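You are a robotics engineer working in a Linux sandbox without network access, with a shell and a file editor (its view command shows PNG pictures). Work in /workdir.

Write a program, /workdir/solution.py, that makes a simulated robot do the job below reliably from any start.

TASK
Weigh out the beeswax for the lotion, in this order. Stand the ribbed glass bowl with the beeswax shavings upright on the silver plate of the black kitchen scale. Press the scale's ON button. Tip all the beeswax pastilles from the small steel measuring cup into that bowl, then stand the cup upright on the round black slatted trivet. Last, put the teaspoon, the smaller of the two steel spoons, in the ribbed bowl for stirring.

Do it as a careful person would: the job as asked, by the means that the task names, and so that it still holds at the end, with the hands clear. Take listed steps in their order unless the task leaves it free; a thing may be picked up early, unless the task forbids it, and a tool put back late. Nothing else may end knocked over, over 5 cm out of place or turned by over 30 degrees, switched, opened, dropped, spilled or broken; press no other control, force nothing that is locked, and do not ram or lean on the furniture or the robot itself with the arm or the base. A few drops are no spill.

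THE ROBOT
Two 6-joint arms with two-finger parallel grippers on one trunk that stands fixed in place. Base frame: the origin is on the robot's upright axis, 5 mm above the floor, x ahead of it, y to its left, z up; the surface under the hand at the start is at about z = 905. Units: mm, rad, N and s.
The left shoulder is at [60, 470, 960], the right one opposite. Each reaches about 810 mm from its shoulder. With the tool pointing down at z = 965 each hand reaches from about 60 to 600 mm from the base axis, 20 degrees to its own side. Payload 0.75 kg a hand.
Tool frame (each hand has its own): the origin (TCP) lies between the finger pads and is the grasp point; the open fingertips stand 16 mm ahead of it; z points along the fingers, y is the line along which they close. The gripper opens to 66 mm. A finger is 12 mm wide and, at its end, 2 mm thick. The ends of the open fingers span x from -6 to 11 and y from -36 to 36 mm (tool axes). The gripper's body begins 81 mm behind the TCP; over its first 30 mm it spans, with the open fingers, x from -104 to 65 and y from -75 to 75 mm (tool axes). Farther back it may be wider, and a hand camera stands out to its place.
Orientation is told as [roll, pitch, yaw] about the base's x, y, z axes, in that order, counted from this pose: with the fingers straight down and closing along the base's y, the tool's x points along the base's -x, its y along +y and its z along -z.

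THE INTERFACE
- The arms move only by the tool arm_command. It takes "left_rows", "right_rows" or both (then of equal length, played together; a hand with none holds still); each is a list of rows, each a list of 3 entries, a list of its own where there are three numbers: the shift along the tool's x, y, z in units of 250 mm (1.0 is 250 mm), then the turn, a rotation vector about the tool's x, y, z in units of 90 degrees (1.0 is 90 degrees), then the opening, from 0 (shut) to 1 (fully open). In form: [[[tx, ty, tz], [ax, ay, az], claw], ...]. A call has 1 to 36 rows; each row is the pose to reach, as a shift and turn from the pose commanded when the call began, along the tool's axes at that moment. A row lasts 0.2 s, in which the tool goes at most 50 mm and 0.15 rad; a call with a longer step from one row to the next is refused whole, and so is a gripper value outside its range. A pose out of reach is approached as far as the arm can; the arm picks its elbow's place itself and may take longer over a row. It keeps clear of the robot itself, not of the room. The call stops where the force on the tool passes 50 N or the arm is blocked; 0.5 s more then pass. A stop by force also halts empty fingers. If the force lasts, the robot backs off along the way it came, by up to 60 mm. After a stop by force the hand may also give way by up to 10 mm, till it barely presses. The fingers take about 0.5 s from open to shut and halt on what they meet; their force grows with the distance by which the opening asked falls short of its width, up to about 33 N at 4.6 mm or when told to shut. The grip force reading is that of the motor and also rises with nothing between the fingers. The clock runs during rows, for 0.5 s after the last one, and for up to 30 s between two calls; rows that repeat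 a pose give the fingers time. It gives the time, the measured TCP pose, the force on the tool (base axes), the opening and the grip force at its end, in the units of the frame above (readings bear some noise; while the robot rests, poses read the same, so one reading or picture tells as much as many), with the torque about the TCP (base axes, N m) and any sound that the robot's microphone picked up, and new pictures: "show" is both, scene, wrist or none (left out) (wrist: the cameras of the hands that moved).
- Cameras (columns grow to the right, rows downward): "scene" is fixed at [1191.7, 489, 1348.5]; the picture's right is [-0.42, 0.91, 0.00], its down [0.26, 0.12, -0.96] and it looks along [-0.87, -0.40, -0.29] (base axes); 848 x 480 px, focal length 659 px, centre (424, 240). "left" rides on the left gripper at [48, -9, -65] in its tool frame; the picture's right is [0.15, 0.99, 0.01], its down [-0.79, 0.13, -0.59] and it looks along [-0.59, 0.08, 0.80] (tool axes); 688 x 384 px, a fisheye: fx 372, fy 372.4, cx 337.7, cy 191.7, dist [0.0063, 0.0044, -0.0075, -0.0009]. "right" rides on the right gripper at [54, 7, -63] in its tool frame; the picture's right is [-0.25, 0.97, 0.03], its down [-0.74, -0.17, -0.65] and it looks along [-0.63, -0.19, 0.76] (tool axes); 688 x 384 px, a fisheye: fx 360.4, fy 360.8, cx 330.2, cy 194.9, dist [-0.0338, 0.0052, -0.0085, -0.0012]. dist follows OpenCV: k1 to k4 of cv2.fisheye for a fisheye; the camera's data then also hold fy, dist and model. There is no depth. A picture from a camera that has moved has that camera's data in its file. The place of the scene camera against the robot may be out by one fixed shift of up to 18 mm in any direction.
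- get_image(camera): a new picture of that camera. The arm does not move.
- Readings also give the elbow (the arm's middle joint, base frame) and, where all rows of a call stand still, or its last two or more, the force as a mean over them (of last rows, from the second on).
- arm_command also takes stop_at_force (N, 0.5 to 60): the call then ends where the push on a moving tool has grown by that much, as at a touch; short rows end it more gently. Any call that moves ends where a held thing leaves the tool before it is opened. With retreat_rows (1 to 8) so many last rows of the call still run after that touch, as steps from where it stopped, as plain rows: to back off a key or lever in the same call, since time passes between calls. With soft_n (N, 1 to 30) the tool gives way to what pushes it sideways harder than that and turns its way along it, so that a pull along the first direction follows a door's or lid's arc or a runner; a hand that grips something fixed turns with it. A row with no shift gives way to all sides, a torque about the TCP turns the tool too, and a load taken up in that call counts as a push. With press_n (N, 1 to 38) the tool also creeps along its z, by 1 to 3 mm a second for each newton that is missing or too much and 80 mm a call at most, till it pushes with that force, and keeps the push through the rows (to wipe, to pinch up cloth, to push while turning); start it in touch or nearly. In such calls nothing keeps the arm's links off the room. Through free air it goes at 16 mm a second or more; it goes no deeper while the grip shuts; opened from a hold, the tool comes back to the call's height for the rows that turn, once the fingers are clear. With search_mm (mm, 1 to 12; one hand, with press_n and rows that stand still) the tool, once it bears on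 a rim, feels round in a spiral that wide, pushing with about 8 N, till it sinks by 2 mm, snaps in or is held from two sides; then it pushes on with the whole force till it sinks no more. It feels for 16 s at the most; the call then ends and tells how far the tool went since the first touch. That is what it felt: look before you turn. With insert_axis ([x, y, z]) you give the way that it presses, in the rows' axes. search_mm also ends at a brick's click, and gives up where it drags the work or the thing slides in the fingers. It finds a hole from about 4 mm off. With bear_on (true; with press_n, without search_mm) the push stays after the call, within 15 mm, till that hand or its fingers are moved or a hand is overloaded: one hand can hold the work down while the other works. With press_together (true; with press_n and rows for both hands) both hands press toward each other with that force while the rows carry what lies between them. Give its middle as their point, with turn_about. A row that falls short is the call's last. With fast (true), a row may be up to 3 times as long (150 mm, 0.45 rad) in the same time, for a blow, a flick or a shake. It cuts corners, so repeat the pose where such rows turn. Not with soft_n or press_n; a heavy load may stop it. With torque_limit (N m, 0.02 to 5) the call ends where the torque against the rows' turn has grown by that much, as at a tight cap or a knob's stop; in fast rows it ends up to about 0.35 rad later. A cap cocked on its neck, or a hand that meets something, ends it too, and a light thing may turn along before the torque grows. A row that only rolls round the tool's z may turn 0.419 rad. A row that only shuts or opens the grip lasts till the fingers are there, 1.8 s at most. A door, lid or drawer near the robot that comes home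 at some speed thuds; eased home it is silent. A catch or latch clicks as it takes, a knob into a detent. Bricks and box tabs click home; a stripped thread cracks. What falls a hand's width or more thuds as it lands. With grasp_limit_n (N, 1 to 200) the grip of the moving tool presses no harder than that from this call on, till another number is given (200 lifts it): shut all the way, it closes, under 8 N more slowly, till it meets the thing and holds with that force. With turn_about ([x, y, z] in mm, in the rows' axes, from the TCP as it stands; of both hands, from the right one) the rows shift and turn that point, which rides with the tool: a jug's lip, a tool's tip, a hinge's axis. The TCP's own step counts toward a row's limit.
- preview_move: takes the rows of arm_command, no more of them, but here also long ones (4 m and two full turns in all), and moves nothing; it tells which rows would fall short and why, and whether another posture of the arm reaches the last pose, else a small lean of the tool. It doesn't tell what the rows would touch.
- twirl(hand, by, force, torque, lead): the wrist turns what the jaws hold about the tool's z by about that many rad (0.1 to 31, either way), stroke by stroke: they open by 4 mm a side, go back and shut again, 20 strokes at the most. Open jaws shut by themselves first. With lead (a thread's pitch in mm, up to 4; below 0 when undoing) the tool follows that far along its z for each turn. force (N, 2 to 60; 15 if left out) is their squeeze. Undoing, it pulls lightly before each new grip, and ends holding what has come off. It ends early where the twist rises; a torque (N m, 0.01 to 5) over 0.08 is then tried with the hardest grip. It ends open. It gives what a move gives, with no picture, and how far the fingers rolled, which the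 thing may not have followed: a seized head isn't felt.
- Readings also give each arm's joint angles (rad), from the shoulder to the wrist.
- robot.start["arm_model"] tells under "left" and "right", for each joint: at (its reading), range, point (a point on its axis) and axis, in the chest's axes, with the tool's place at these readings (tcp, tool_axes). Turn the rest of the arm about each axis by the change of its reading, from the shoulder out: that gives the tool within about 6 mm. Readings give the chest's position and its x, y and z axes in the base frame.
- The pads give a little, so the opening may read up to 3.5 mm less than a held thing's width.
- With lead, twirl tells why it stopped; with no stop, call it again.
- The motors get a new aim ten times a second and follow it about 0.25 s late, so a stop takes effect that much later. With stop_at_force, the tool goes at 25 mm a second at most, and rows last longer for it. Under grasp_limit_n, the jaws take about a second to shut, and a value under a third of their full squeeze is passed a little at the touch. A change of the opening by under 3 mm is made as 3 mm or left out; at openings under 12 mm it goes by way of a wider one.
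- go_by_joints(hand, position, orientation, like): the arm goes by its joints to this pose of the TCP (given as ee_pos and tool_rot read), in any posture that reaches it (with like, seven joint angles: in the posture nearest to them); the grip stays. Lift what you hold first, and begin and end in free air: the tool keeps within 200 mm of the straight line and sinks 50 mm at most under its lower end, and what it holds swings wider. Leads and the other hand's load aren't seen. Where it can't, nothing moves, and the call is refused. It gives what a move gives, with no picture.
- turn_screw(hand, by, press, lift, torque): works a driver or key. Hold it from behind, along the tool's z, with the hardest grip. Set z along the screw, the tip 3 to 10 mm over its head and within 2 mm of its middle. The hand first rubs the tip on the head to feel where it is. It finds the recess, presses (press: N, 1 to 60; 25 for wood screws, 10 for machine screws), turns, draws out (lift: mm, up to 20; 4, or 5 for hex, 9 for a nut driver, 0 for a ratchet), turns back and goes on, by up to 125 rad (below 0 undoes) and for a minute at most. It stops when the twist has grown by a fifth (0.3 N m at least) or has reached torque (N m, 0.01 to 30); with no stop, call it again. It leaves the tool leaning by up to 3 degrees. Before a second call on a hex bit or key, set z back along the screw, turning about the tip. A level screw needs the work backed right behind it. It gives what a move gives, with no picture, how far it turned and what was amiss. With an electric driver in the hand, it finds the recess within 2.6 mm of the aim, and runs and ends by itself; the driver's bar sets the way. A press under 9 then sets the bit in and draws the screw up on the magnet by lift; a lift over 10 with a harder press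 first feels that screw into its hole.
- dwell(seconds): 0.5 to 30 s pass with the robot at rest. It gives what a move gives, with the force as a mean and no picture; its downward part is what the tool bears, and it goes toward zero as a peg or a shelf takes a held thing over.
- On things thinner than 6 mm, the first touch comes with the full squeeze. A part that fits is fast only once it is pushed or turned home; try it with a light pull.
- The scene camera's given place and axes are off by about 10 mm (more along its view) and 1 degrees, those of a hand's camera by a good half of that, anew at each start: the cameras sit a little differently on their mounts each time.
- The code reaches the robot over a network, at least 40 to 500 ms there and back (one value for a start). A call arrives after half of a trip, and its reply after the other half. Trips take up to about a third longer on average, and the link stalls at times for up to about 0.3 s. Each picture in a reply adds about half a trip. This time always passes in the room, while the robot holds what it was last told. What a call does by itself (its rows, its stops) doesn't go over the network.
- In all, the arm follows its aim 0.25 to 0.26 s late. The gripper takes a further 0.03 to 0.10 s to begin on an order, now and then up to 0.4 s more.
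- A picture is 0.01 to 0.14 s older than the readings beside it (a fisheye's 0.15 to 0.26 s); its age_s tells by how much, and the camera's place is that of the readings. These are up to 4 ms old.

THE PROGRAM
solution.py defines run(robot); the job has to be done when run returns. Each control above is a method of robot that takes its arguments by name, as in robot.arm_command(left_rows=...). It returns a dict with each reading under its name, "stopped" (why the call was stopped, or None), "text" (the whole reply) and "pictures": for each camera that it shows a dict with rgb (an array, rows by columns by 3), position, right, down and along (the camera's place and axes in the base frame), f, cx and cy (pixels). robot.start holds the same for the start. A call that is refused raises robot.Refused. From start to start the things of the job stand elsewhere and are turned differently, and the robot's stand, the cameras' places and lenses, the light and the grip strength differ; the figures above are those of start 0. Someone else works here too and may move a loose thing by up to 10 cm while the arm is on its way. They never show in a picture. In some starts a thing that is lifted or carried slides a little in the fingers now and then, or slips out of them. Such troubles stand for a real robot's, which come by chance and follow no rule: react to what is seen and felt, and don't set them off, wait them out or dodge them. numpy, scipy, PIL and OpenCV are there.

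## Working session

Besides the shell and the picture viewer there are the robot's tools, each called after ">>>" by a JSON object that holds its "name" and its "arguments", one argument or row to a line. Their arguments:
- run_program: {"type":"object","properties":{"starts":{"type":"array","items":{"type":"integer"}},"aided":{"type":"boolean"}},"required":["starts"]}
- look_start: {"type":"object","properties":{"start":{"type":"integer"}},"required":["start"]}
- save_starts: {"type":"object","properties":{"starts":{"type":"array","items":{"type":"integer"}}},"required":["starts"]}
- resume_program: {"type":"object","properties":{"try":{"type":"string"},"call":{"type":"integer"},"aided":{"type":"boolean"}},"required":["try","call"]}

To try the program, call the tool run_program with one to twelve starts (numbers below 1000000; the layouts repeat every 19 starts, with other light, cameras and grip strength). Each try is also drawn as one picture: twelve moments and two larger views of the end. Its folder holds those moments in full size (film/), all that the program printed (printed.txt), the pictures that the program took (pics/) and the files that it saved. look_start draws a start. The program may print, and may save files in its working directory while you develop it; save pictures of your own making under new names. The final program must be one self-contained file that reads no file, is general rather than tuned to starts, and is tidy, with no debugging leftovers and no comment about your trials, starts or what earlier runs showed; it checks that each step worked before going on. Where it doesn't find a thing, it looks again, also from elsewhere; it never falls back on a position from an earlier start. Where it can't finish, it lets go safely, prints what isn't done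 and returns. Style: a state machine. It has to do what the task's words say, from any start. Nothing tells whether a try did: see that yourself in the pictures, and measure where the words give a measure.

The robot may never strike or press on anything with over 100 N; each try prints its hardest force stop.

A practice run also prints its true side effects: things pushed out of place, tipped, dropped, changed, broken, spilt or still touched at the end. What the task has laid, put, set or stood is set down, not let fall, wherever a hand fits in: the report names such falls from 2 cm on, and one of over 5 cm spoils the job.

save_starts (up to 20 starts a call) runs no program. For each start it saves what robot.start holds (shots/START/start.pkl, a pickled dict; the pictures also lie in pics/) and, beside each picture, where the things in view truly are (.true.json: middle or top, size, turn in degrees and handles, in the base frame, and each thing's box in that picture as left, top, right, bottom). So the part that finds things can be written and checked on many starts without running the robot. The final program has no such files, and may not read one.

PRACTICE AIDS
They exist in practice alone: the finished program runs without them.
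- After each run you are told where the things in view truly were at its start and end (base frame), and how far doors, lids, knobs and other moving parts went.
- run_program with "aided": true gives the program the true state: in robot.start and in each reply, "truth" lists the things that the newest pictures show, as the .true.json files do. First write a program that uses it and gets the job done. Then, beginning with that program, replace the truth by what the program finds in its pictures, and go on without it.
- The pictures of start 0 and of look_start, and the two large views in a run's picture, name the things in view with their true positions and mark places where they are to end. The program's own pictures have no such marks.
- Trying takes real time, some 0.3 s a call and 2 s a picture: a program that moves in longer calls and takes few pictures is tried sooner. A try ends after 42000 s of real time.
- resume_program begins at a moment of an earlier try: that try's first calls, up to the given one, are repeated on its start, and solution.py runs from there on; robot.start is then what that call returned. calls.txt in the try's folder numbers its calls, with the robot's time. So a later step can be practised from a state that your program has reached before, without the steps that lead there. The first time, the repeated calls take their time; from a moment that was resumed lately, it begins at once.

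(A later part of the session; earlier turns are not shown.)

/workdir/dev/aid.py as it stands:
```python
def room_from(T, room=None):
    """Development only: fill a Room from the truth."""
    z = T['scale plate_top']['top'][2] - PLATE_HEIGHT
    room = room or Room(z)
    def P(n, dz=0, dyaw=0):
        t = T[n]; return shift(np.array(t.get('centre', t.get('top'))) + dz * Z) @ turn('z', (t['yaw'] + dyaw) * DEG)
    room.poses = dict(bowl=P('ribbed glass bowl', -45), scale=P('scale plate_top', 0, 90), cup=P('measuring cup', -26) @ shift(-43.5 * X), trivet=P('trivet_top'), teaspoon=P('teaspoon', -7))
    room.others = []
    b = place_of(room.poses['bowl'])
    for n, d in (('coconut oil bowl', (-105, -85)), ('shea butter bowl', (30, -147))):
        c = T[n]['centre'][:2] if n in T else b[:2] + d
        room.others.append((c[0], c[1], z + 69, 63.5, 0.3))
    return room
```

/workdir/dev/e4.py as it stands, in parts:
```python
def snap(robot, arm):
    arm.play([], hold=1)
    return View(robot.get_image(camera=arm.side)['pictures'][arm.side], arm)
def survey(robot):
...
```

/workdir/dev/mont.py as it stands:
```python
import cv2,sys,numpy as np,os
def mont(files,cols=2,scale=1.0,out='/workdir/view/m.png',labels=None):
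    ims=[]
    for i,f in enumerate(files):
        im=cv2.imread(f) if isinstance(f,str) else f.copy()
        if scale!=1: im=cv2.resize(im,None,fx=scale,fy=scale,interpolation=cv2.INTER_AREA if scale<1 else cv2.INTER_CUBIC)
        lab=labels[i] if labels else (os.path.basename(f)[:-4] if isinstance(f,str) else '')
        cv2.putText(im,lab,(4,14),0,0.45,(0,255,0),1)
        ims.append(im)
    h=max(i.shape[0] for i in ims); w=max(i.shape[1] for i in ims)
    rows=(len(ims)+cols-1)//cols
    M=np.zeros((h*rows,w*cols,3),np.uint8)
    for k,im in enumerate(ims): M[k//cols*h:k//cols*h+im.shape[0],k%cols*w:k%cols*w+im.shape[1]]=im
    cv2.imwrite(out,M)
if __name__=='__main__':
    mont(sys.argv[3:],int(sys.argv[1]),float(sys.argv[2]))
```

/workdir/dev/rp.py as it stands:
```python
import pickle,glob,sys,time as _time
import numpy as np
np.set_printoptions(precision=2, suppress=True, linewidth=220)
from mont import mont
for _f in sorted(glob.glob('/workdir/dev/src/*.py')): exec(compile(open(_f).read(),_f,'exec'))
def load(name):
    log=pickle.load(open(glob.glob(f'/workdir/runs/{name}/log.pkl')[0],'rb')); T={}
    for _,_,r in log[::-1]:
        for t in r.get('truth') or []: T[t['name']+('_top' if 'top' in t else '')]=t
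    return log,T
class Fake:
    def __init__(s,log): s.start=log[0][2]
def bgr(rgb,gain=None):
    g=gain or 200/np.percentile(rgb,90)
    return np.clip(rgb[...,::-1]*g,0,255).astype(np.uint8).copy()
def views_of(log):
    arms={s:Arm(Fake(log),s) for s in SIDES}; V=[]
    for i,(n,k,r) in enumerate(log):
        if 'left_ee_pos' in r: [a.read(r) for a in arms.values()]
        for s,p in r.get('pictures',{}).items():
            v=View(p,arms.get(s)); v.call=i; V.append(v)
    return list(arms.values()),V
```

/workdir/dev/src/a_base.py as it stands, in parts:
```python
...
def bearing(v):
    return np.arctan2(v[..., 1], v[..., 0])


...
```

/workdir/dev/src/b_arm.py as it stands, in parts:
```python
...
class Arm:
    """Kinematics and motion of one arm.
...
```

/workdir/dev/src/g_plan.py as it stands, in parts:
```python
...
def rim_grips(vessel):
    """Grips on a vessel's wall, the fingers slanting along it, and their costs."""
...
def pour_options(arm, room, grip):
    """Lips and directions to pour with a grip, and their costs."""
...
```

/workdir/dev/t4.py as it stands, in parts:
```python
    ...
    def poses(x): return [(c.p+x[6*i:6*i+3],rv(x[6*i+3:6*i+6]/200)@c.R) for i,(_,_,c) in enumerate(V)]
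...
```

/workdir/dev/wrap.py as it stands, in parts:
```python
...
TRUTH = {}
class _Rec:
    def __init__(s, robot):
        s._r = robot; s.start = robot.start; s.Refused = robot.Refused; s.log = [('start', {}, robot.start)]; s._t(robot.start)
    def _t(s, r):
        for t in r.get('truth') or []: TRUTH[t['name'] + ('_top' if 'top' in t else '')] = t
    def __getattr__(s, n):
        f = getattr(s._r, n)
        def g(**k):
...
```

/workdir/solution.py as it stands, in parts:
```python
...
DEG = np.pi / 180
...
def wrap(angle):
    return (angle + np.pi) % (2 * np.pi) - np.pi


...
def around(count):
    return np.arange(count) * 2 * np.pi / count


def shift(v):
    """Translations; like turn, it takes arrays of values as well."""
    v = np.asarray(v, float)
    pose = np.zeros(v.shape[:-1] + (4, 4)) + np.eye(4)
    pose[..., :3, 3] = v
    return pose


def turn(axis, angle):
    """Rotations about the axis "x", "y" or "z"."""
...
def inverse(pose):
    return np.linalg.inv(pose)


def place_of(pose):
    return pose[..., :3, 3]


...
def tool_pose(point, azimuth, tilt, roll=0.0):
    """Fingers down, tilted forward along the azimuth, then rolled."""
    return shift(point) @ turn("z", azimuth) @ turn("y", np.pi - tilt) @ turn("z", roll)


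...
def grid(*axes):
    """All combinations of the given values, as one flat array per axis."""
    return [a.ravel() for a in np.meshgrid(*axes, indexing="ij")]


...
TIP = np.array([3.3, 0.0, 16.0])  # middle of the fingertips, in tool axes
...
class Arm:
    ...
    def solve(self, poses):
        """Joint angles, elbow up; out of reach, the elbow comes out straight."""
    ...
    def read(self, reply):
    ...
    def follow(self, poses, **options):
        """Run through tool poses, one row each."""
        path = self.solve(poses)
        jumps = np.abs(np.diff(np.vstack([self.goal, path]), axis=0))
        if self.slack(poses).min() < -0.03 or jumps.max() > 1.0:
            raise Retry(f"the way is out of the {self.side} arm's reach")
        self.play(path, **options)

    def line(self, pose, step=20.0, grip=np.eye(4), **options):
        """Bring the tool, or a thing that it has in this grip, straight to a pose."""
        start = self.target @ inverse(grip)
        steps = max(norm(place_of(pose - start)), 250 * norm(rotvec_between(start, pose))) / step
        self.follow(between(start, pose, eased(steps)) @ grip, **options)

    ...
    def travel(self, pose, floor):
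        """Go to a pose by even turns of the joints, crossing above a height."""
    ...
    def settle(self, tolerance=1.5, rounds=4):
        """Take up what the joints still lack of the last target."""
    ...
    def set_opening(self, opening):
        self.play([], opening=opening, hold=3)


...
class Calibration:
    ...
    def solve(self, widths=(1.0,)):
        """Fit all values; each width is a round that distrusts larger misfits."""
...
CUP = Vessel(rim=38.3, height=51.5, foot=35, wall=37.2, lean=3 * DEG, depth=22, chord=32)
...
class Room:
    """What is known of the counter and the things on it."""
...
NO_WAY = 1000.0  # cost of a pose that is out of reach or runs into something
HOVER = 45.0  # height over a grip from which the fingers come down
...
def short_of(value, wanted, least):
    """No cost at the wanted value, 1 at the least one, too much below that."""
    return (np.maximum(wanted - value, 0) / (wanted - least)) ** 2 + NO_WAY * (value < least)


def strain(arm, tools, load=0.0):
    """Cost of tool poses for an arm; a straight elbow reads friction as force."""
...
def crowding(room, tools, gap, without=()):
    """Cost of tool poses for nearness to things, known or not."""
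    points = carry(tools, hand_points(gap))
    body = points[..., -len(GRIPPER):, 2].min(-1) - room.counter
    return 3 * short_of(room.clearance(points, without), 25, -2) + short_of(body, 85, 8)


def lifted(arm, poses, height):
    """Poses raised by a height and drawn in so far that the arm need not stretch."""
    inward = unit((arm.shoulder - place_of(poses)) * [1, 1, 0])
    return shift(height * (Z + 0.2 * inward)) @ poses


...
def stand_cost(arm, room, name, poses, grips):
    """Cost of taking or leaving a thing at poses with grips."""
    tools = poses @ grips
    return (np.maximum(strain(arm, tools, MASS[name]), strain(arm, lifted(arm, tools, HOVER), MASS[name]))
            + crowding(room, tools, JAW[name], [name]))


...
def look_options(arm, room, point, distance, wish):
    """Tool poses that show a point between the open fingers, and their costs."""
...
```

>>> {"name": "run_program", "arguments": {
  "starts": [0],
  "aided": true
}}

```text
start 0: the program ran to its end; ended at 346 s after 251 calls; force stops 0; side effects: none; picture: runs/010_start0/film.png
truly, at the start (base frame, mm): ribbed glass bowl middle [513.0, -118.0, 950.0], turned -86.0 degrees; scale plate top [456.0, 38.0, 924.0], turned -101.0 degrees; scale power button middle [393.0, 98.0, 924.0], slid to -0.0 (shut 0.0, open 2.0); measuring cup middle [672.0, 136.0, 931.0], turned 80.0 degrees; trivet top [379.0, 246.0, 923.0], turned 101.0 degrees; teaspoon middle [367.0, -95.0, 912.0], turned 10.0 degrees; pot holder middle [382.0, 483.0, 911.0], turned -111.0 degrees; spoon middle [423.0, -598.0, 914.0], turned 110.0 degrees; tea tree bottle cap middle [463.0, -327.0, 965.0], turned -95.0 degrees; lavender bottle cap middle [462.0, -286.0, 965.0], turned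 -67.0 degrees; tea tree oil bottle middle [463.0, -327.0, 936.0], turned -95.0 degrees; trivet middle [379.0, 246.0, 914.0], turned 101.0 degrees; lavender oil bottle middle [462.0, -286.0, 936.0], turned -67.0 degrees; hot plate dial middle [577.0, 376.0, 972.0], turned to 0.0 degrees (shut 0.0, open 165.0); timer dial middle [540.0, -640.0, 952.0], turned to 0.0 degrees (shut 0.0, open 355.0); coconut oil bowl middle [412.0, -209.0, 939.0], turned -86.0 degrees
truly, at the end (base frame, mm): ribbed glass bowl middle [455.0, 51.0, 969.0], turned -60.0 degrees; scale plate top [457.0, 37.0, 924.0], turned -101.0 degrees; scale power button middle [393.0, 98.0, 924.0], slid to -0.0 (shut 0.0, open 2.0); measuring cup middle [376.0, 291.0, 949.0], turned 105.0 degrees; trivet top [379.0, 246.0, 923.0], turned 101.0 degrees; teaspoon middle [462.0, 67.0, 980.0], turned -112.0 degrees; pot holder middle [382.0, 483.0, 911.0], turned -111.0 degrees; tea tree bottle cap middle [463.0, -327.0, 965.0], turned -95.0 degrees; spoon middle [423.0, -598.0, 914.0], turned 110.0 degrees; lavender bottle cap middle [462.0, -286.0, 965.0], turned -67.0 degrees; tea tree oil bottle middle [463.0, -327.0, 936.0], turned -95.0 degrees; lavender oil bottle middle [462.0, -286.0, 936.0], turned -67.0 degrees; trivet middle [379.0, 246.0, 914.0], turned 101.0 degrees; hot plate dial middle [577.0, 376.0, 972.0], turned to 0.0 degrees (shut 0.0, open 165.0); coconut oil bowl middle [412.0, -209.0, 939.0], turned -86.0 degrees; timer dial middle [540.0, -640.0, 952.0], turned to 0.0 degrees (shut 0.0, open 355.0)
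truly, parts that move: scale power button slides from 0 (shut) to 2 (open) mm: -0 at the start, -0 to 1.5 on the way, -0 at the end; hot plate dial turns from 0 (shut) to 165 (open) degrees: 0 at the start, 0 to 0 on the way, 0 at the end; timer dial turns from 0 (shut) to 355 (open) degrees: 0 at the start, 0 to 0 on the way, 0 at the end; scale tare button slides from 0 (shut) to 2 (open) mm: -0 at the start, -0 to -0 on the way, -0 at the end; top island chest drawer slides from 0 (shut) to 475 (open) mm: 0 at the start, 0 to 0 on the way, 0 at the end
250 look display err [-2.1 -1.1 -5.3] gap 65.8 F 20.0 []
cpu 17
```

```bash
cd /workdir && cat runs/010_start0/log.txt | sed 's/\.0\b//g; s/  */ /g' | cut -c1-200
```

```text
add 2.45599365234375 22
solve 3.200974702835083
counter 907.4220856043275 [905, 919] 0.24820459562089353
[-0. -0.59 -0.27 -4.14 0.85 -1.11] [ 0. 0.01 0.06 0.05 -0.09 0. ] [-3.29 0.77 -1.23]
[ 0.01 0.1 -0.71 -1.73 0.57 -0.8 ] [ 0. -0.01 0.02 0.01 0.12 0. ] [-0.8 -0.91 -6.67]
36 look scale err [ 0.8 2.2 -0.4] gap 66 F 18 []
39 look bowl err [-1.1 -0.1 -4.9] gap 66 F 9 []
TAKE bowl right 0.8168189516050466 slant 32.828108481107755
44 hover err [-0.4 1. -0.5] gap 66 F 8 [[[513, -118, 950], 0, -86, [905, 995]]]
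50 at err [-0.2 0.8 -1.1] gap 36.1 F 9 [[[513, -118, 950], 0, -86, [905, 995]]]
53 shut err [0.3 0.7 1.6] gap 5.1 F 2 [[[514, -109, 951], 2, -77, [903, 1000]]]
57 lift err [-0.7 0.2 -9.2] gap 5.1 F 14 [[[506, -116, 981], 3, -77, [931, 1032]]]
61 over err [-0.7 0.4 -0.7] gap 5.1 F 16 [[[453, 47, 990], 3, -63, [941, 1039]]]
 goal [456. 38. 924.]
64 down err [-2. 1.8 1.4] gap 5.1 F 11 [[[452, 49, 970], 1, -61, [923, 1017]]]
68 down2 err [-1.6 2.3 1.7] gap 4.8 F 21 [[[453, 51, 970], 1, -60, [923, 1017]]]
71 open err [-1.9 2.5 1.8] gap 35.9 F 5 [[[454, 50, 969], 0, -60, [924, 1014]]]
75 up err [ 0.6 0.7 -5.3] gap 66 F 8 [[[454, 50, 969], 0, -60, [924, 1014]]]
80 look display err [-0.1 -0.4 -2. ] gap 66 F 6 []
press left 35.00000000000002 [392.33 98.26 925.7 ] {'name': 'scale power button', 'centre': [393, 98, 924], 'handles': [[393, 98, 926]], 'moves': 'slides', 'axis': [0, 0, -1], 'now': -0, 'shut_open': 
85 pre err [-0.5 -0.5 0. ] gap 66 F 8 [[[393, 98, 924], -0]]
90 hover err [ 1.1 -0.1 -0.5] gap 0 F 9 [[[393, 98, 924], -0]]
 call 91 heard: click
93 press 5 err [ 0.9 2.3 -0.8] gap 0 F 9 [[[393, 98, 923], 1.3]]
96 press 2 err [1.2 1.9 1.7] gap 0 F 10 [[[393, 98, 923], 1.5]]
99 press 0 err [1.7 2. 3.5] gap 0 F 15 [[[393, 98, 923], 1.5]]
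102 press -2 err [1.4 2. 5. ] gap 0 F 17 [[[393, 98, 923], 1.5]]
105 press -4 err [2.2 2. 7.9] gap 0 F 19 [[[393, 98, 923], 1.5]]
108 press -6 err [2.1 1.9 9.2] gap 0 F 21 [[[393, 98, 923], 1.5]]
113 after err [-2.3 2. -5.3] gap 66 F 13 [[[393, 98, 924], -0]]
117 look display err [-0.1 0.4 -1.8] gap 66 F 15 []
120 look trivet err [-0.4 0.4 -0.3] gap 66 F 15 []
123 look bowl err [-0.5 2. -3.4] gap 66 F 24 []
126 look cup err [-0.3 1.9 -6.2] gap 66 F 9 []
TAKE cup left 5.2818682633810745 slant 55.05496315749645
132 hover err [-0.4 -1.3 0.5] gap 66 F 9 [[[672, 136, 931], 0, 80, [905, 957]]]
137 at err [-0.7 0.3 -1.3] gap 31.9 F 23 [[[671, 136, 931], 0, 80, [905, 957]]]
140 shut err [-1.5 -1.5 0.7] gap 9 F 22 [[[666, 134, 931], 3, 82, [900, 961]]]
144 lift err [-0.4 -1. -8.3] gap 8.8 F 9 [[[662, 139, 963], 3, 81, [933, 993]]]
lip -82.29406173100176 140.00000000000003
150 ready err [-0.5 -1.1 0.3] gap 8.8 F 22 [[[404, 60, 1055], 3, 129, [1025, 1085]]]
154 tilt 50 err [ 0.4 -0.5 -5.8] gap 8.6 F 19 [[[395, 51, 1068], 49, 133, [1014, 1122]]]
157 tilt 80 err [-0.8 0.5 -3. ] gap 8.6 F 7 [[[394, 51, 1065], 79, 136, [1013, 1117]]]
160 tilt 95 err [-0.2 0.7 -2.4] gap 8.6 F 3 [[[398, 54, 1063], 94, 138, [1015, 1112]]]
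164 tilt 105 err [-0.4 -0. -1.1] gap 8.6 F 5 [[[403, 58, 1068], 104, 139, [1017, 1119]]]
167 tilt 115 err [-1. 0.2 -1.6] gap 8.4 F 4 [[[408, 64, 1068], 114, 140, [1016, 1121]]]
170 tilt 125 err [-0.2 -0.1 0.5] gap 8.4 F 5 [[[414, 69, 1070], 123, 140, [1018, 1122]]]
174 upright err [ 1.2 2.2 -1.2] gap 5.9 F 6 [[[417, 67, 1053], 9, 121, [1015, 1090]]]
180 over err [-1. 0.2 -1.1] gap 4.4 F 10 [[[369, 283, 962], 13, 119, [917, 1006]]]
 goal [379. 246. 923.]
183 down err [ 0.8 -0.4 5.6] gap 4.4 F 12 [[[373, 283, 950], 15, 118, [905, 996]]]
187 down2 err [ 1.6 -0.8 7.9] gap 4.4 F 14 [[[373, 283, 951], 15, 118, [906, 996]]]
190 open err [-0.3 0.9 -1.3] gap 32.6 F 6 [[[374, 297, 956], 29, 118, [903, 1008]]]
194 up err [-0.2 1.7 -3.2] gap 66 F 9 [[[376, 291, 949], 0, 105, [923, 975]]]
198 look cup err [-0.6 0.4 -0.9] gap 66 F 19 []
202 look bowl err [ 0.3 1.3 -1.7] gap 66 F 17 []
205 look teaspoon err [-1.1 -2.2 -3. ] gap 66 F 18 []
TAKE teaspoon right 3.273109676383602 slant 20.5906716755268
208 hover err [-0.7 -1.3 -0.1] gap 66 F 24 [[[367, -95, 912], 0, 10, [905, 919]]]
216 at err [-0.6 -1.2 1.5] gap 29.3 F 24 [[[367, -95, 912], 0, 10, [905, 919]]]
219 shut err [ 2.5 -0.5 0.8] gap 4.6 F 18 [[[369, -94, 912], 18, 12, [900, 924]]]
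223 lift err [-0. -0.1 -4.4] gap 4.6 F 10 [[[361, -101, 949], 17, 11, [936, 961]]]
229 over err [-0.2 0.8 0. ] gap 4.6 F 9 [[[472, 82, 1076], 38, -118, [1028, 1124]]]
 goal [474.11 84.83 986.18]
232 down err [ 0.1 0.6 16.8] gap 4.6 F 23 [[[472, 82, 1008], 39, -118, [958, 1057]]]
236 down2 err [ 0.3 0.9 19.3] gap 4.6 F 21 [[[472, 83, 1008], 39, -118, [959, 1058]]]
239 open err [ 0. 0.8 18.2] gap 27.7 F 22 [[[461, 67, 982], 42, -112, [928, 1035]]]
243 up err [-1.6 1.7 -6.8] gap 65.8 F 9 [[[462, 67, 980], 41, -112, [928, 1032]]]
247 look bowl err [-1.7 0.5 0.2] gap 65.8 F 11 []
250 look display err [-2.1 -1.1 -5.3] gap 65.8 F 20 []
cpu 17
```

```bash
cd /workdir/dev && cat > show.py <<'EOF'
import sys
from rp import *
log,T=load(sys.argv[1]); cols=int(sys.argv[2]); sc=float(sys.argv[3]); ims=[];lab=[]
for a in sys.argv[4:]:
    i=int(a)
    for s,p in log[i][2]['pictures'].items():
        im=bgr(np.asarray(p['rgb'],np.float32)); ims.append(cv2.resize(im,(688,384)) if s=='scene' else im); lab.append(f'{i} {s}')
mont(ims,cols,sc,labels=lab)
EOF
python3 show.py 010_start0 3 0.8 80 113 117 126 132 144 157 160 164 167 170 171
```

```text
(no output)
```

View /workdir/view/m.png

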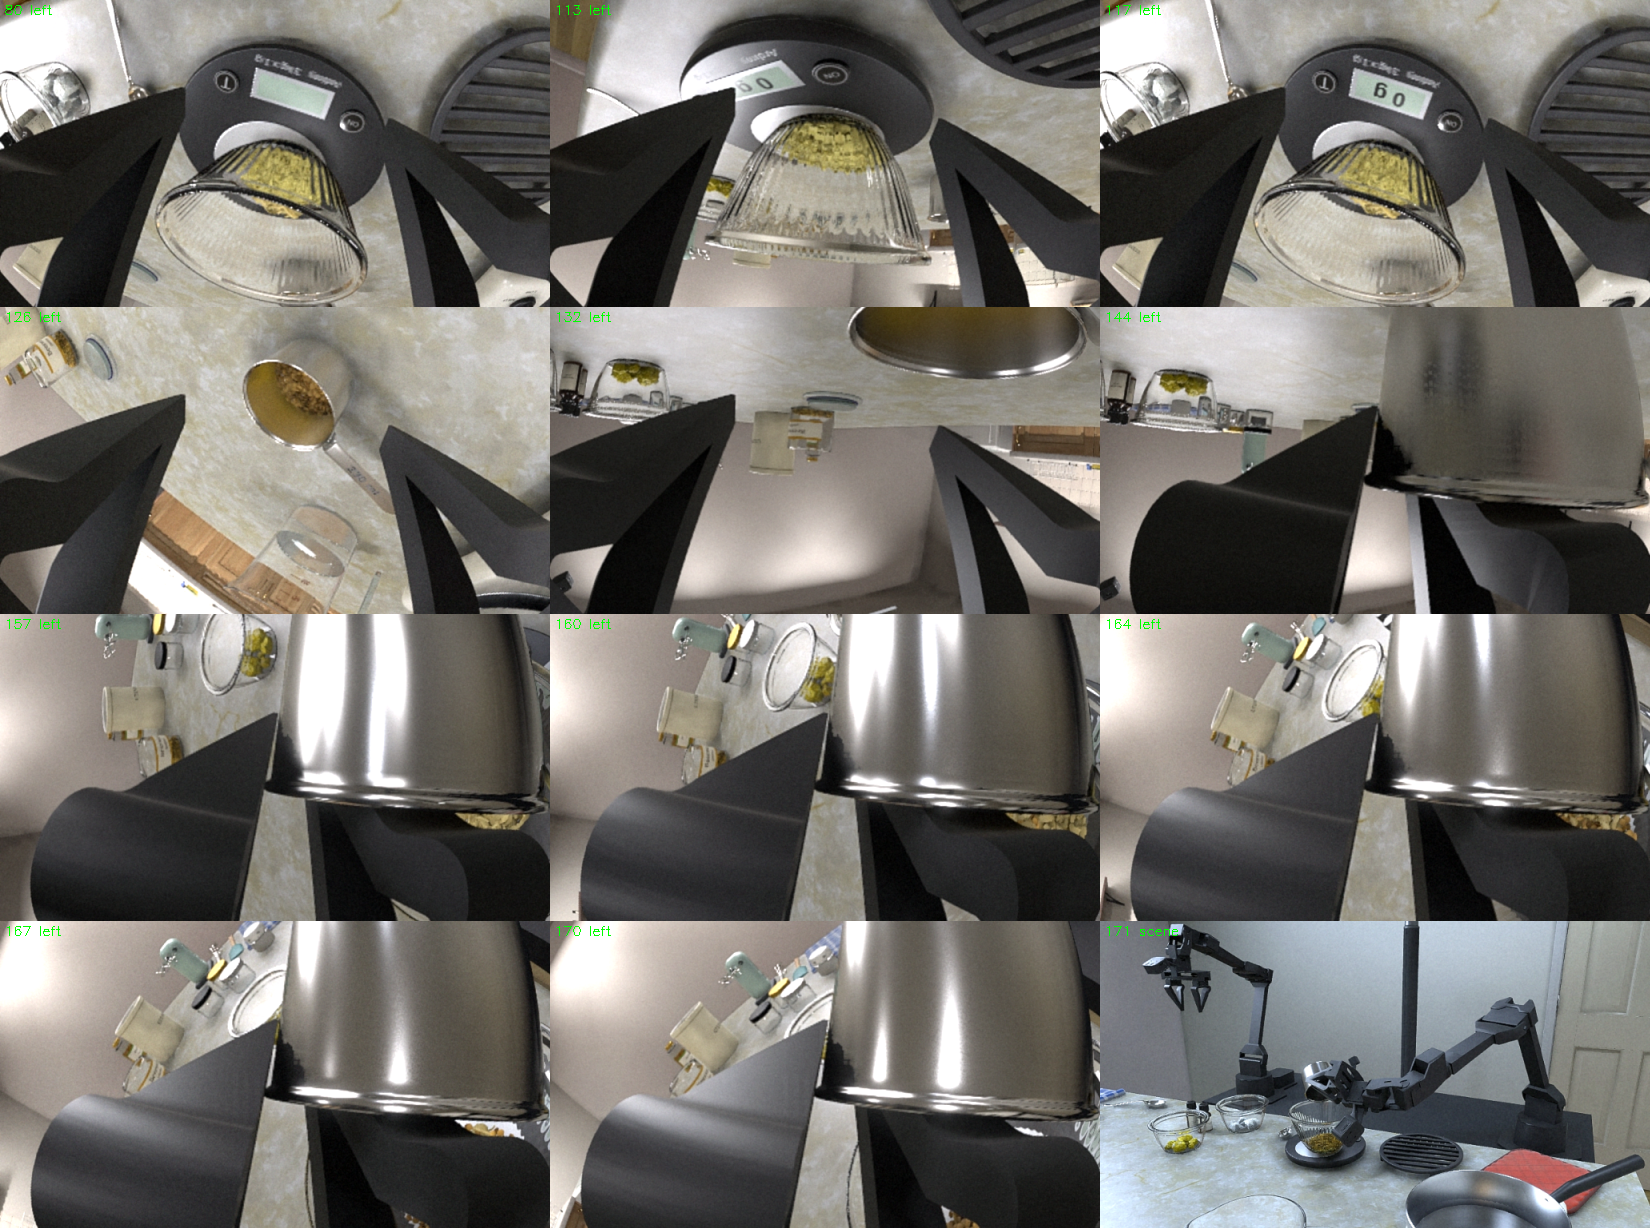

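```bash
cd /workdir/dev && python3 show.py 010_start0 3 0.8 161 180 191 198 202 205 208 219 229 236 247 250
```

```text
(no output)
```

View /workdir/view/m.png

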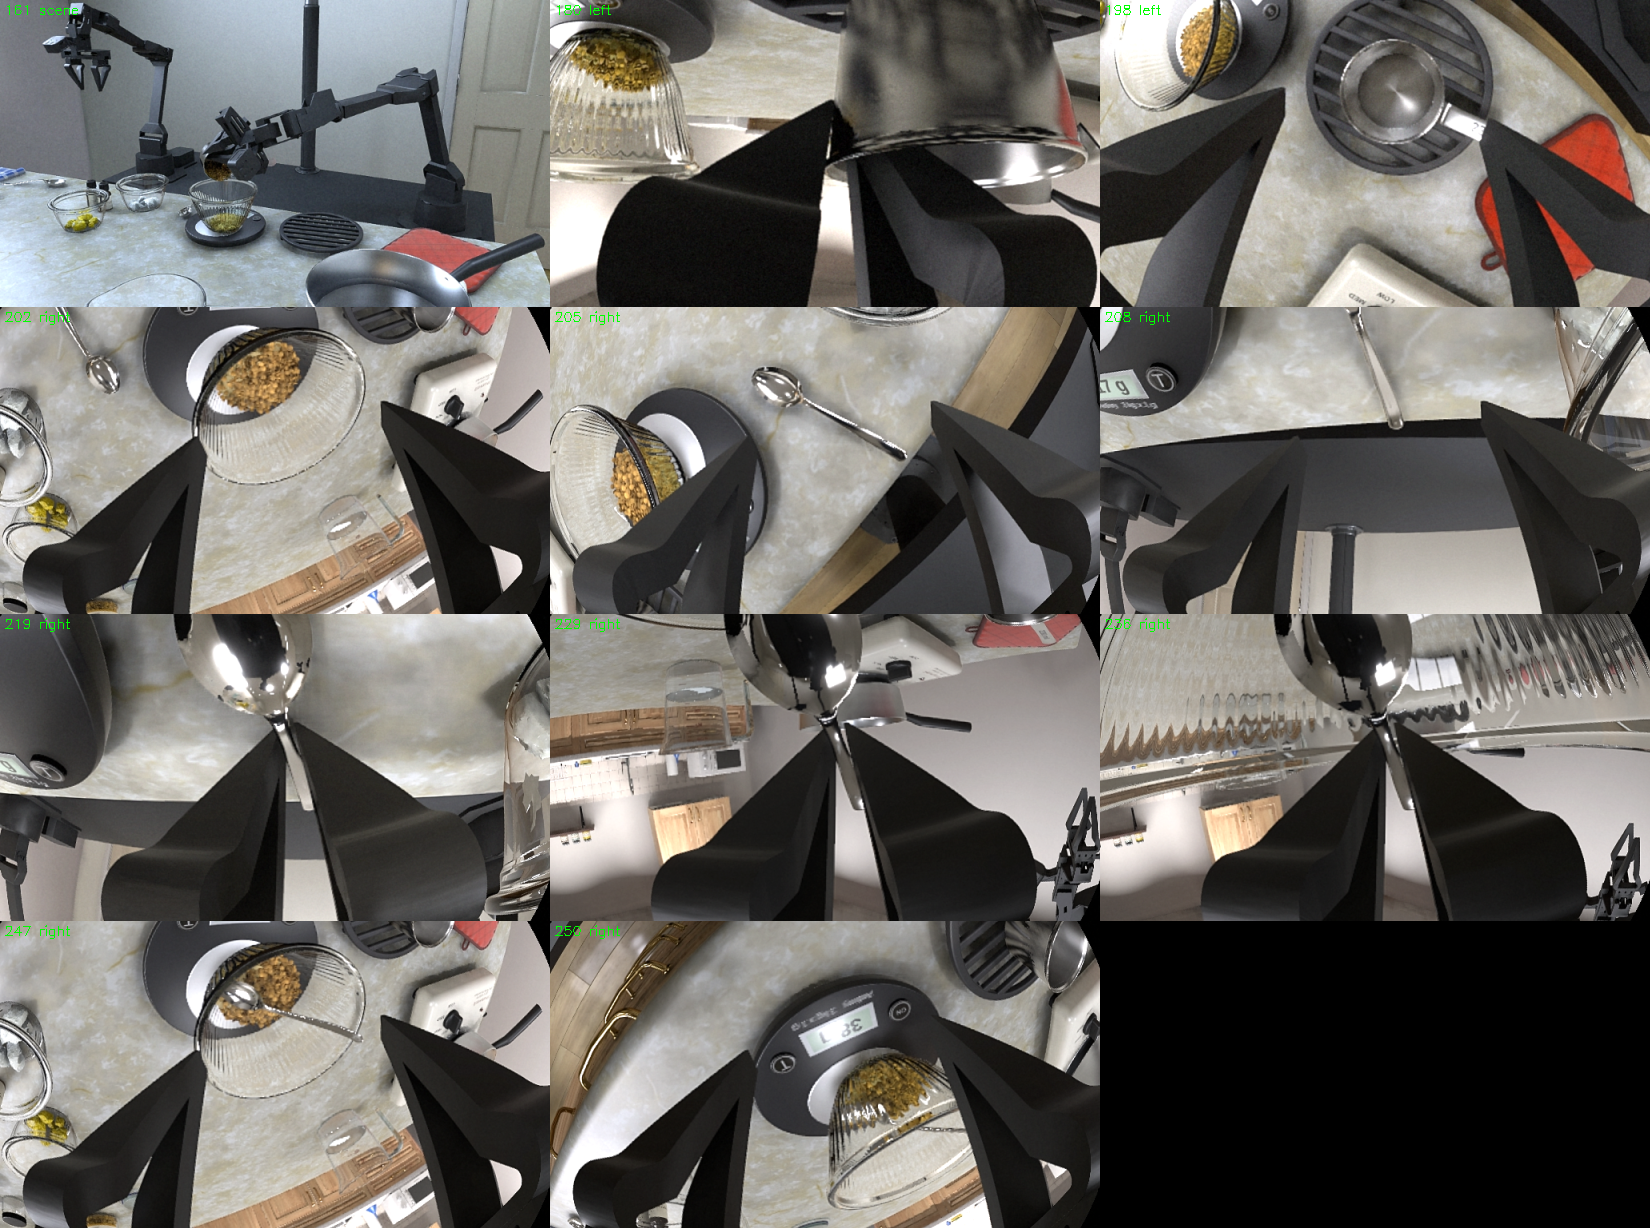

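```bash
cd /workdir/dev && cat > e9.py <<'EOF'
def pinch(vessel, azimuth, slant, side, depth, frac):
    chord = depth * np.tan(slant + 11.5 * DEG); chord = min(chord, 60)
    radius = vessel.wall - (vessel.wall - np.sqrt(vessel.wall ** 2 - chord ** 2 / 4)) / 2
    return (turn("z", azimuth) @ shift(radius * X + vessel.height * Z) @ turn("y", vessel.lean)
             @ turn("z", side * np.pi / 2) @ shift(chord * frac * X - depth * Z)
             @ turn("y", np.pi - slant) @ shift(-TIP))
def run(robot):
    print(list(robot.start), list(robot.start['pictures']))
    arms, cal, views = survey(robot)
    room = Room(cal.counter); room_from(TRUTH, room); floor = cal.counter + 180
    arm = arms[0]; arms[1].travel(tool_pose(arms[1].shoulder + [240, 0, 230], 0, 0), floor)
    def state():
        snap(robot, arm); t = TRUTH['measuring cup']; return '[gap %.1f tilt %d yaw %d z %d]' % (arm.gap, t['tilt'], t['yaw'], t['centre'][2] - 26 - (arm.pose @ inverse(g))[2, 3])
    for slant, depth in ((15, 24), (30, 24), (40, 24), (50, 24), (50, 18), (55, 22), (60, 19), (55, 14)):
        room_from(TRUTH, room); cup = room.poses['cup']
        az, side = grid(around(36), [1, -1]); G = pinch(CUP, az, slant * DEG, side, depth, .5)
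        c = stand_cost(arm, room, 'cup', cup, G) + short_of(np.abs(wrap(az)), 110 * DEG, 70 * DEG)
        lip = az + 120 * DEG * side * -1 + 0
        best = None
        for i in np.argsort(c)[:30]:
            for d in (100, 140, -100, -140):
                L = az[i] + d * DEG; f = lambda t, L=L: shift(130 * Z) @ cup @ turn('z', L) @ turn('y', t * DEG) @ shift(-30 * Z) @ turn('z', -L)
                P = f(np.linspace(0, 125, 21)) @ G[i]
                k = c[i] + strain(arm, P, .1).max() + crowding(room, P, 6, ['cup']).max() + short_of(-np.abs(np.diff(arm.solve(P), axis=0)).max(), -.12, -.3)
                if best is None or k < best[0]: best = (k, G[i], P, d * side[i])
        k, g, P, d = best; t = cup @ g
        if k > NO_WAY: print(slant, depth, 'no way'); continue
        arm.travel(lifted(arm, t, HOVER), floor); arm.set_opening(36); arm.settle(); arm.line(t, step=8); arm.settle(); out = [state()]
        arm.set_opening(0); arm.load = .1; arm.line(P[0], step=12); out.append(state())
        for rep in range(2):
            arm.follow(P, hold=15); arm.follow(P[::-1], hold=15); out.append(state())
        arm.line(shift(15 * Z) @ t); arm.settle(); arm.line(t, step=5); arm.load = 0; arm.set_opening(26); out.append(state())
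        arm.line(lifted(arm, t, HOVER), step=10); arm.opening = 66
        arm.travel(look_options(arm, room, place_of(cup), 260, -Z)[0][look_options(arm, room, place_of(cup), 260, -Z)[1].argmin()], floor); out.append(state())
        print(slant, depth, d, *out)
EOF
cd .. && sed -n 193,199p runs/010_start0/calls.txt | cut -c1-100; cat dev/src/*.py dev/aid.py dev/e4.py dev/e9.py dev/wrap.py > solution.py
```

```text
193 254.1 s arm_command
194 254.3 s get_image
195 254.6 s get_image
196 260.2 s arm_command
197 261.1 s arm_command
198 261.3 s get_image
199 264.7 s arm_command
```

>>> {"name": "resume_program", "arguments": {
  "try": "010_start0",
  "call": 251,
  "aided": true
}}

```text
start 0: the program ran to its end; ended at 346 s after 0 calls; force stops 0; side effects: none; picture: runs/011_start0/film.png
truly, at the start (base frame, mm): ribbed glass bowl middle [513.0, -118.0, 950.0], turned -86.0 degrees; scale plate top [456.0, 38.0, 924.0], turned -101.0 degrees; scale power button middle [393.0, 98.0, 924.0], slid to -0.0 (shut 0.0, open 2.0); measuring cup middle [672.0, 136.0, 931.0], turned 80.0 degrees; trivet top [379.0, 246.0, 923.0], turned 101.0 degrees; teaspoon middle [367.0, -95.0, 912.0], turned 10.0 degrees; pot holder middle [382.0, 483.0, 911.0], turned -111.0 degrees; spoon middle [423.0, -598.0, 914.0], turned 110.0 degrees; tea tree bottle cap middle [463.0, -327.0, 965.0], turned -95.0 degrees; lavender bottle cap middle [462.0, -286.0, 965.0], turned -67.0 degrees; tea tree oil bottle middle [463.0, -327.0, 936.0], turned -95.0 degrees; trivet middle [379.0, 246.0, 914.0], turned 101.0 degrees; lavender oil bottle middle [462.0, -286.0, 936.0], turned -67.0 degrees; hot plate dial middle [577.0, 376.0, 972.0], turned to 0.0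 degrees (shut 0.0, open 165.0); timer dial middle [540.0, -640.0, 952.0], turned to 0.0 degrees (shut 0.0, open 355.0); coconut oil bowl middle [412.0, -209.0, 939.0], turned -86.0 degrees
truly, at the end (base frame, mm): ribbed glass bowl middle [455.0, 51.0, 969.0], turned -60.0 degrees; scale plate top [457.0, 37.0, 924.0], turned -101.0 degrees; scale power button middle [393.0, 98.0, 924.0], slid to -0.0 (shut 0.0, open 2.0); measuring cup middle [376.0, 291.0, 949.0], turned 105.0 degrees; trivet top [379.0, 246.0, 923.0], turned 101.0 degrees; teaspoon middle [462.0, 67.0, 980.0], turned -112.0 degrees; pot holder middle [382.0, 483.0, 911.0], turned -111.0 degrees; tea tree bottle cap middle [463.0, -327.0, 965.0], turned -95.0 degrees; spoon middle [423.0, -598.0, 914.0], turned 110.0 degrees; lavender bottle cap middle [462.0, -286.0, 965.0], turned -67.0 degrees; tea tree oil bottle middle [463.0, -327.0, 936.0], turned -95.0 degrees; lavender oil bottle middle [462.0, -286.0, 936.0], turned -67.0 degrees; trivet middle [379.0, 246.0, 914.0], turned 101.0 degrees; hot plate dial middle [577.0, 376.0, 972.0], turned to 0.0 degrees (shut 0.0, open 165.0); coconut oil bowl middle [412.0, -209.0, 939.0], turned -86.0 degrees; timer dial middle [540.0, -640.0, 952.0], turned to 0.0 degrees (shut 0.0, open 355.0)
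truly, parts that move: scale power button slides from 0 (shut) to 2 (open) mm: -0 at the start, -0 to 1.5 on the way, -0 at the end; hot plate dial turns from 0 (shut) to 165 (open) degrees: 0 at the start, 0 to 0 on the way, 0 at the end; timer dial turns from 0 (shut) to 355 (open) degrees: 0 at the start, 0 to 0 on the way, 0 at the end; scale tare button slides from 0 (shut) to 2 (open) mm: -0 at the start, -0 to -0 on the way, -0 at the end; top island chest drawer slides from 0 (shut) to 475 (open) mm: 0 at the start, 0 to 0 on the way, 0 at the end
KeyError: 'left'
cpu 1
```

```bash
cd /workdir && cat runs/011*/log.txt | cut -c1-420
```

```text
['stopped', 'text', 'time_s', 'left_ee_pos', 'left_tool_rot', 'left_contact_force', 'left_torque', 'left_finger_gap', 'left_grip_force', 'left_joint angles', 'left_elbow', 'right_ee_pos', 'right_tool_rot', 'right_contact_force', 'right_torque', 'right_finger_gap', 'right_grip_force', 'right_joint angles', 'right_elbow', "right joints allow a turn about the tool's z of", 'chest position', 'chest axes', 'truth', 'pictu
Traceback (most recent call last):
  File "solution.py", line 907, in run
    try: _run(rec)
         ~~~~^^^^^
  File "solution.py", line 854, in run
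    arms, cal, views = survey(robot)
                       ~~~~~~^^^^^^^
  File "solution.py", line 829, in survey
    arms = [Arm(robot, s) for s in SIDES]; cal = Calibration(arms); allv = []
            ~~~^^^^^^^^^^
  File "solution.py", line 182, in __init__
    self.bracket = inverse(self.reading) @ camera_pose(robot.start["pictures"][side])
                                                       ~~~~~~~~~~~~~~~~~~~~~~~^^^^^^
KeyError: 'left'
cpu 1
```

```bash
cd /workdir && python3 - <<'EOF'
p='dev/wrap.py'; s=open(p).read()
s=s.replace("""s._t(robot.start)
""","""s._t(robot.start)
        for c in ('scene', 'left', 'right'):
            if c not in s.start['pictures']:
                r = robot.get_image(camera=c); s.start['pictures'].update(r['pictures']); s._t(r)
""")
open(p,'w').write(s)
EOF
cat dev/src/*.py dev/aid.py dev/e4.py dev/e9.py dev/wrap.py > solution.py
```

```text
(no output)
```

>>> {"name": "resume_program", "arguments": {
  "try": "010_start0",
  "call": 251,
  "aided": true
}}

```text
start 0: the program ran to its end; ended at 918 s after 285 calls; force stops 0; side effects: none; picture: runs/012_start0/film.png
truly, at the start (base frame, mm): ribbed glass bowl middle [513.0, -118.0, 950.0], turned -86.0 degrees; scale plate top [456.0, 38.0, 924.0], turned -101.0 degrees; scale power button middle [393.0, 98.0, 924.0], slid to -0.0 (shut 0.0, open 2.0); measuring cup middle [672.0, 136.0, 931.0], turned 80.0 degrees; trivet top [379.0, 246.0, 923.0], turned 101.0 degrees; teaspoon middle [367.0, -95.0, 912.0], turned 10.0 degrees; pot holder middle [382.0, 483.0, 911.0], turned -111.0 degrees; spoon middle [423.0, -598.0, 914.0], turned 110.0 degrees; tea tree bottle cap middle [463.0, -327.0, 965.0], turned -95.0 degrees; lavender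 bottle cap middle [462.0, -286.0, 965.0], turned -67.0 degrees; tea tree oil bottle middle [463.0, -327.0, 936.0], turned -95.0 degrees; trivet middle [379.0, 246.0, 914.0], turned 101.0 degrees; lavender oil bottle middle [462.0, -286.0, 936.0], turned -67.0 degrees; hot plate dial middle [577.0, 376.0, 972.0], turned to 0.0 degrees (shut 0.0, open 165.0); timer dial middle [540.0, -640.0, 952.0], turned to 0.0 degrees (shut 0.0, open 355.0); coconut oil bowl middle [412.0, -209.0, 939.0], turned -86.0 degrees
truly, at the end (base frame, mm): ribbed glass bowl middle [455.0, 51.0, 969.0], turned -60.0 degrees; scale plate top [457.0, 37.0, 924.0], turned -101.0 degrees; scale power button middle [393.0, 98.0, 924.0], slid to -0.0 (shut 0.0, open 2.0); measuring cup middle [460.0, 329.0, 927.0], turned 45.0 degrees; trivet top [346.0, 216.0, 923.0], turned 101.0 degrees; teaspoon middle [462.0, 68.0, 978.0], turned -112.0 degrees; hot plate dial middle [582.0, 359.0, 972.0], turned to 0.0 degrees (shut 0.0, open 165.0); trivet middle [346.0, 216.0, 914.0], turned 101.0 degrees; pot holder middle [382.0, 483.0, 911.0], turned -111.0 degrees; electric hot plate middle [668.0, 423.0, 941.0], turned -81.0 degrees; shallow saucepan middle [653.0, 479.0, 1022.0], turned 139.0 degrees; kitchen scale middle [435.0, 42.0, 914.0], turned -101.0 degrees; tea tree bottle cap middle [463.0, -327.0, 965.0], turned -95.0 degrees; spoon middle [423.0, -598.0, 914.0], turned 110.0 degrees; lavender bottle cap middle [462.0, -286.0, 965.0], turned -67.0 degrees; tea tree oil bottle middle [463.0, -327.0, 936.0], turned -95.0 degrees
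truly, parts that move: scale power button slides from 0 (shut) to 2 (open) mm: -0 at the start, -0 to -0 on the way, -0 at the end; hot plate dial turns from 0 (shut) to 165 (open) degrees: 0 at the start, 0 to 0 on the way, 0 at the end; timer dial turns from 0 (shut) to 355 (open) degrees: 0 at the start, 0 to 0 on the way, 0 at the end; scale tare button slides from 0 (shut) to 2 (open) mm: -0 at the start, -0 to -0 on the way, -0 at the end
55 14 100 [gap 36.3 tilt 28 yaw 71 z 0] [gap 4.8 tilt 36 yaw 53 z -5] [gap 4.0 tilt 41 yaw 51 z -9] [gap 4.0 tilt 40 yaw 50 z -8] [gap 25.3 tilt 32 yacpu 12
```

```bash
cd /workdir && tail -n +6 runs/012*/log.txt | cut -c1-420
```

```text
[ 0.56  0.16 -0.62 -1.78  0.61 -0.83] [-0.   -0.   -0.01 -0.26  0.17  0.  ] [-0.85 -0.77 -7.1 ]
15 24 140 [gap 36.1 tilt 0 yaw 105 z 0] [gap 2.4 tilt 2 yaw 94 z 1] [gap 2.2 tilt 3 yaw 93 z 2] [gap 2.2 tilt 3 yaw 93 z 1] [gap 26.4 tilt 0 yaw 95 z 2] [gap 66.0 tilt 0 yaw 95 z -138]
30 24 140 [gap 36.1 tilt 0 yaw 95 z 0] [gap 4.4 tilt 5 yaw 82 z 4] [gap 4.4 tilt 6 yaw 82 z 5] [gap 4.4 tilt 6 yaw 82 z 5] [gap 26.4 tilt 0 yaw 82 z 1] [gap 66.0 tilt 0 yaw 82 z -149]
40 24 140 [gap 36.1 tilt 0 yaw 82 z 0] [gap 6.4 tilt 4 yaw 77 z 3] [gap 6.4 tilt 4 yaw 77 z 3] [gap 5.5 tilt 5 yaw 75 z 3] [gap 25.5 tilt 0 yaw 72 z 1] [gap 65.6 tilt 0 yaw 72 z -158]
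50 24 140 [gap 35.9 tilt 4 yaw 73 z 0] [gap 6.2 tilt 18 yaw 67 z 13] [gap 5.9 tilt 19 yaw 67 z 14] [gap 5.9 tilt 20 yaw 67 z 13] [gap 26.0 tilt 15 yaw 67 z 12] [gap 66.0 tilt 0 yaw 61 z -171]
50 18 140 [gap 35.9 tilt 0 yaw 61 z 0] [gap 8.1 tilt 1 yaw 59 z 0] [gap 7.9 tilt 2 yaw 59 z 0] [gap 5.5 tilt 8 yaw 50 z 1] [gap 25.7 tilt 0 yaw 47 z -3] [gap 65.6 tilt 0 yaw 46 z -162]
55 22 140 [gap 35.6 tilt 29 yaw 50 z 27] [gap 4.6 tilt 36 yaw 52 z 35] [gap 4.6 tilt 38 yaw 52 z 37] [gap 4.6 tilt 38 yaw 52 z 37] [gap 25.5 tilt 30 yaw 49 z 30] [gap 65.6 tilt 29 yaw 27 z -202]
60 19 no way
55 14 100 [gap 36.3 tilt 28 yaw 71 z 0] [gap 4.8 tilt 36 yaw 53 z -5] [gap 4.0 tilt 41 yaw 51 z -9] [gap 4.0 tilt 40 yaw 50 z -8] [gap 25.3 tilt 32 yaw 31 z 3] [gap 65.6 tilt 18 yaw 45 z -163]
cpu 12
```

```bash
cd /workdir/dev && cat > t13.py <<'EOF'
from rp import *
log,T=load('007_start2'); arm=Arm(Fake(log),'left')
G,_=rim_grips(CUP); az,sl,side=grid(around(36), np.arange(0, 66, 5), [1, -1])
for s in (10,20,25,30,35,40):
    out=[]
    for d in (340,400,500,560,600,630,660,690):
        room=Room(910); room.poses=dict(scale=shift([60+d,470,929]),bowl=shift([60+d,470,929]))
        g=G[(sl==s)&(side==1)&(np.abs(az-np.pi)<.01)][0]
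        best=None
        for a in (0,60,-60,110,-110):
            o,c=pour_options(arm,room,turn('z',a*DEG)@g); i=c.argmin()
            if best is None or c[i]<best[0]: best=(c[i],wrap(o[i][0]-bearing(place_of(g))-a*DEG)/DEG,o[i][1]/DEG)
        out.append('%6.1f(%4.0f,%3.0f)'%best)
    print(s,*out)
EOF
python3 t13.py; python3 - <<'EOF'
import sys; sys.path.insert(0,'/workdir/dev')
from rp import *
log,T=load('012_start0')
idx=[i for i,(n,k,r) in enumerate(log) if n=='get_image' and k['camera']=='left'][5:]
print(idx[:30])
EOF
```

```text
10 1001.2( 120,255) 1001.3(  80,270) 1001.3(-160,120) 3004.1(-120, 90) 3011.5( 160,105) 3011.5(-140,105) 3011.6(-140,120) 3011.7(-140,120)
20    3.4( 120,105)    3.5( 120, 90)    4.0(  80,270) 1001.1(-160, 90) 3010.8(-140, 90) 3011.5(-160,105) 3011.6(-140,105) 3011.8(-140,120)
25    2.9( 120, 90)    2.9( 120, 90)    3.2(  80,270) 1001.0(-160, 75) 3003.0(-160, 90) 3011.5(-160, 90) 3011.5(-140,105) 3011.7(-120,120)
30    1.7( 100, 90)    1.7( 100, 90)    1.9(  80,270) 1001.1(-160, 75) 1001.3(-160, 75) 3005.8(-160, 90) 3011.5(-160, 90) 3011.6(-160,105)
35    1.0(  80,270)    1.0(  80,270)    1.1(  80,270)    4.9( 140, 90) 1001.1(-180, 90) 1001.6(-160, 90) 3011.5(-180, 90) 3011.6(-140,105)
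40    0.7(  80, 90)    0.7(  80,270)    1.0(  80,270)    3.2( 140, 90) 1001.3(-180, 90) 1001.3(-180, 90) 3004.4(-160, 90) 3011.6(-140,105)
[43, 47, 51, 55, 62, 66, 75, 79, 84, 89, 98, 102, 113, 117, 122, 127, 136, 140, 151, 155, 160, 165, 172, 176, 188, 192, 197, 202, 209, 213]
```

```bash
cd /workdir/dev && python3 - <<'EOF'
from rp import *
log,T=load('010_start0')
def crop(i,x,y,r):
    p=list(log[i][2]['pictures'].values())[0]; im=bgr(np.asarray(p['rgb'],np.float32))
    return cv2.resize(im[max(y-r,0):max(y-r,0)+2*r,x-r:x+r],(400,400),interpolation=cv2.INTER_CUBIC)
mont([crop(247,350,110,120),crop(250,390,230,130),crop(161,345,300,80),crop(244,345,310,70),crop(126,370,110,80),crop(39,340,130,130)],3,1)
EOF
```

```text
(no output)
```

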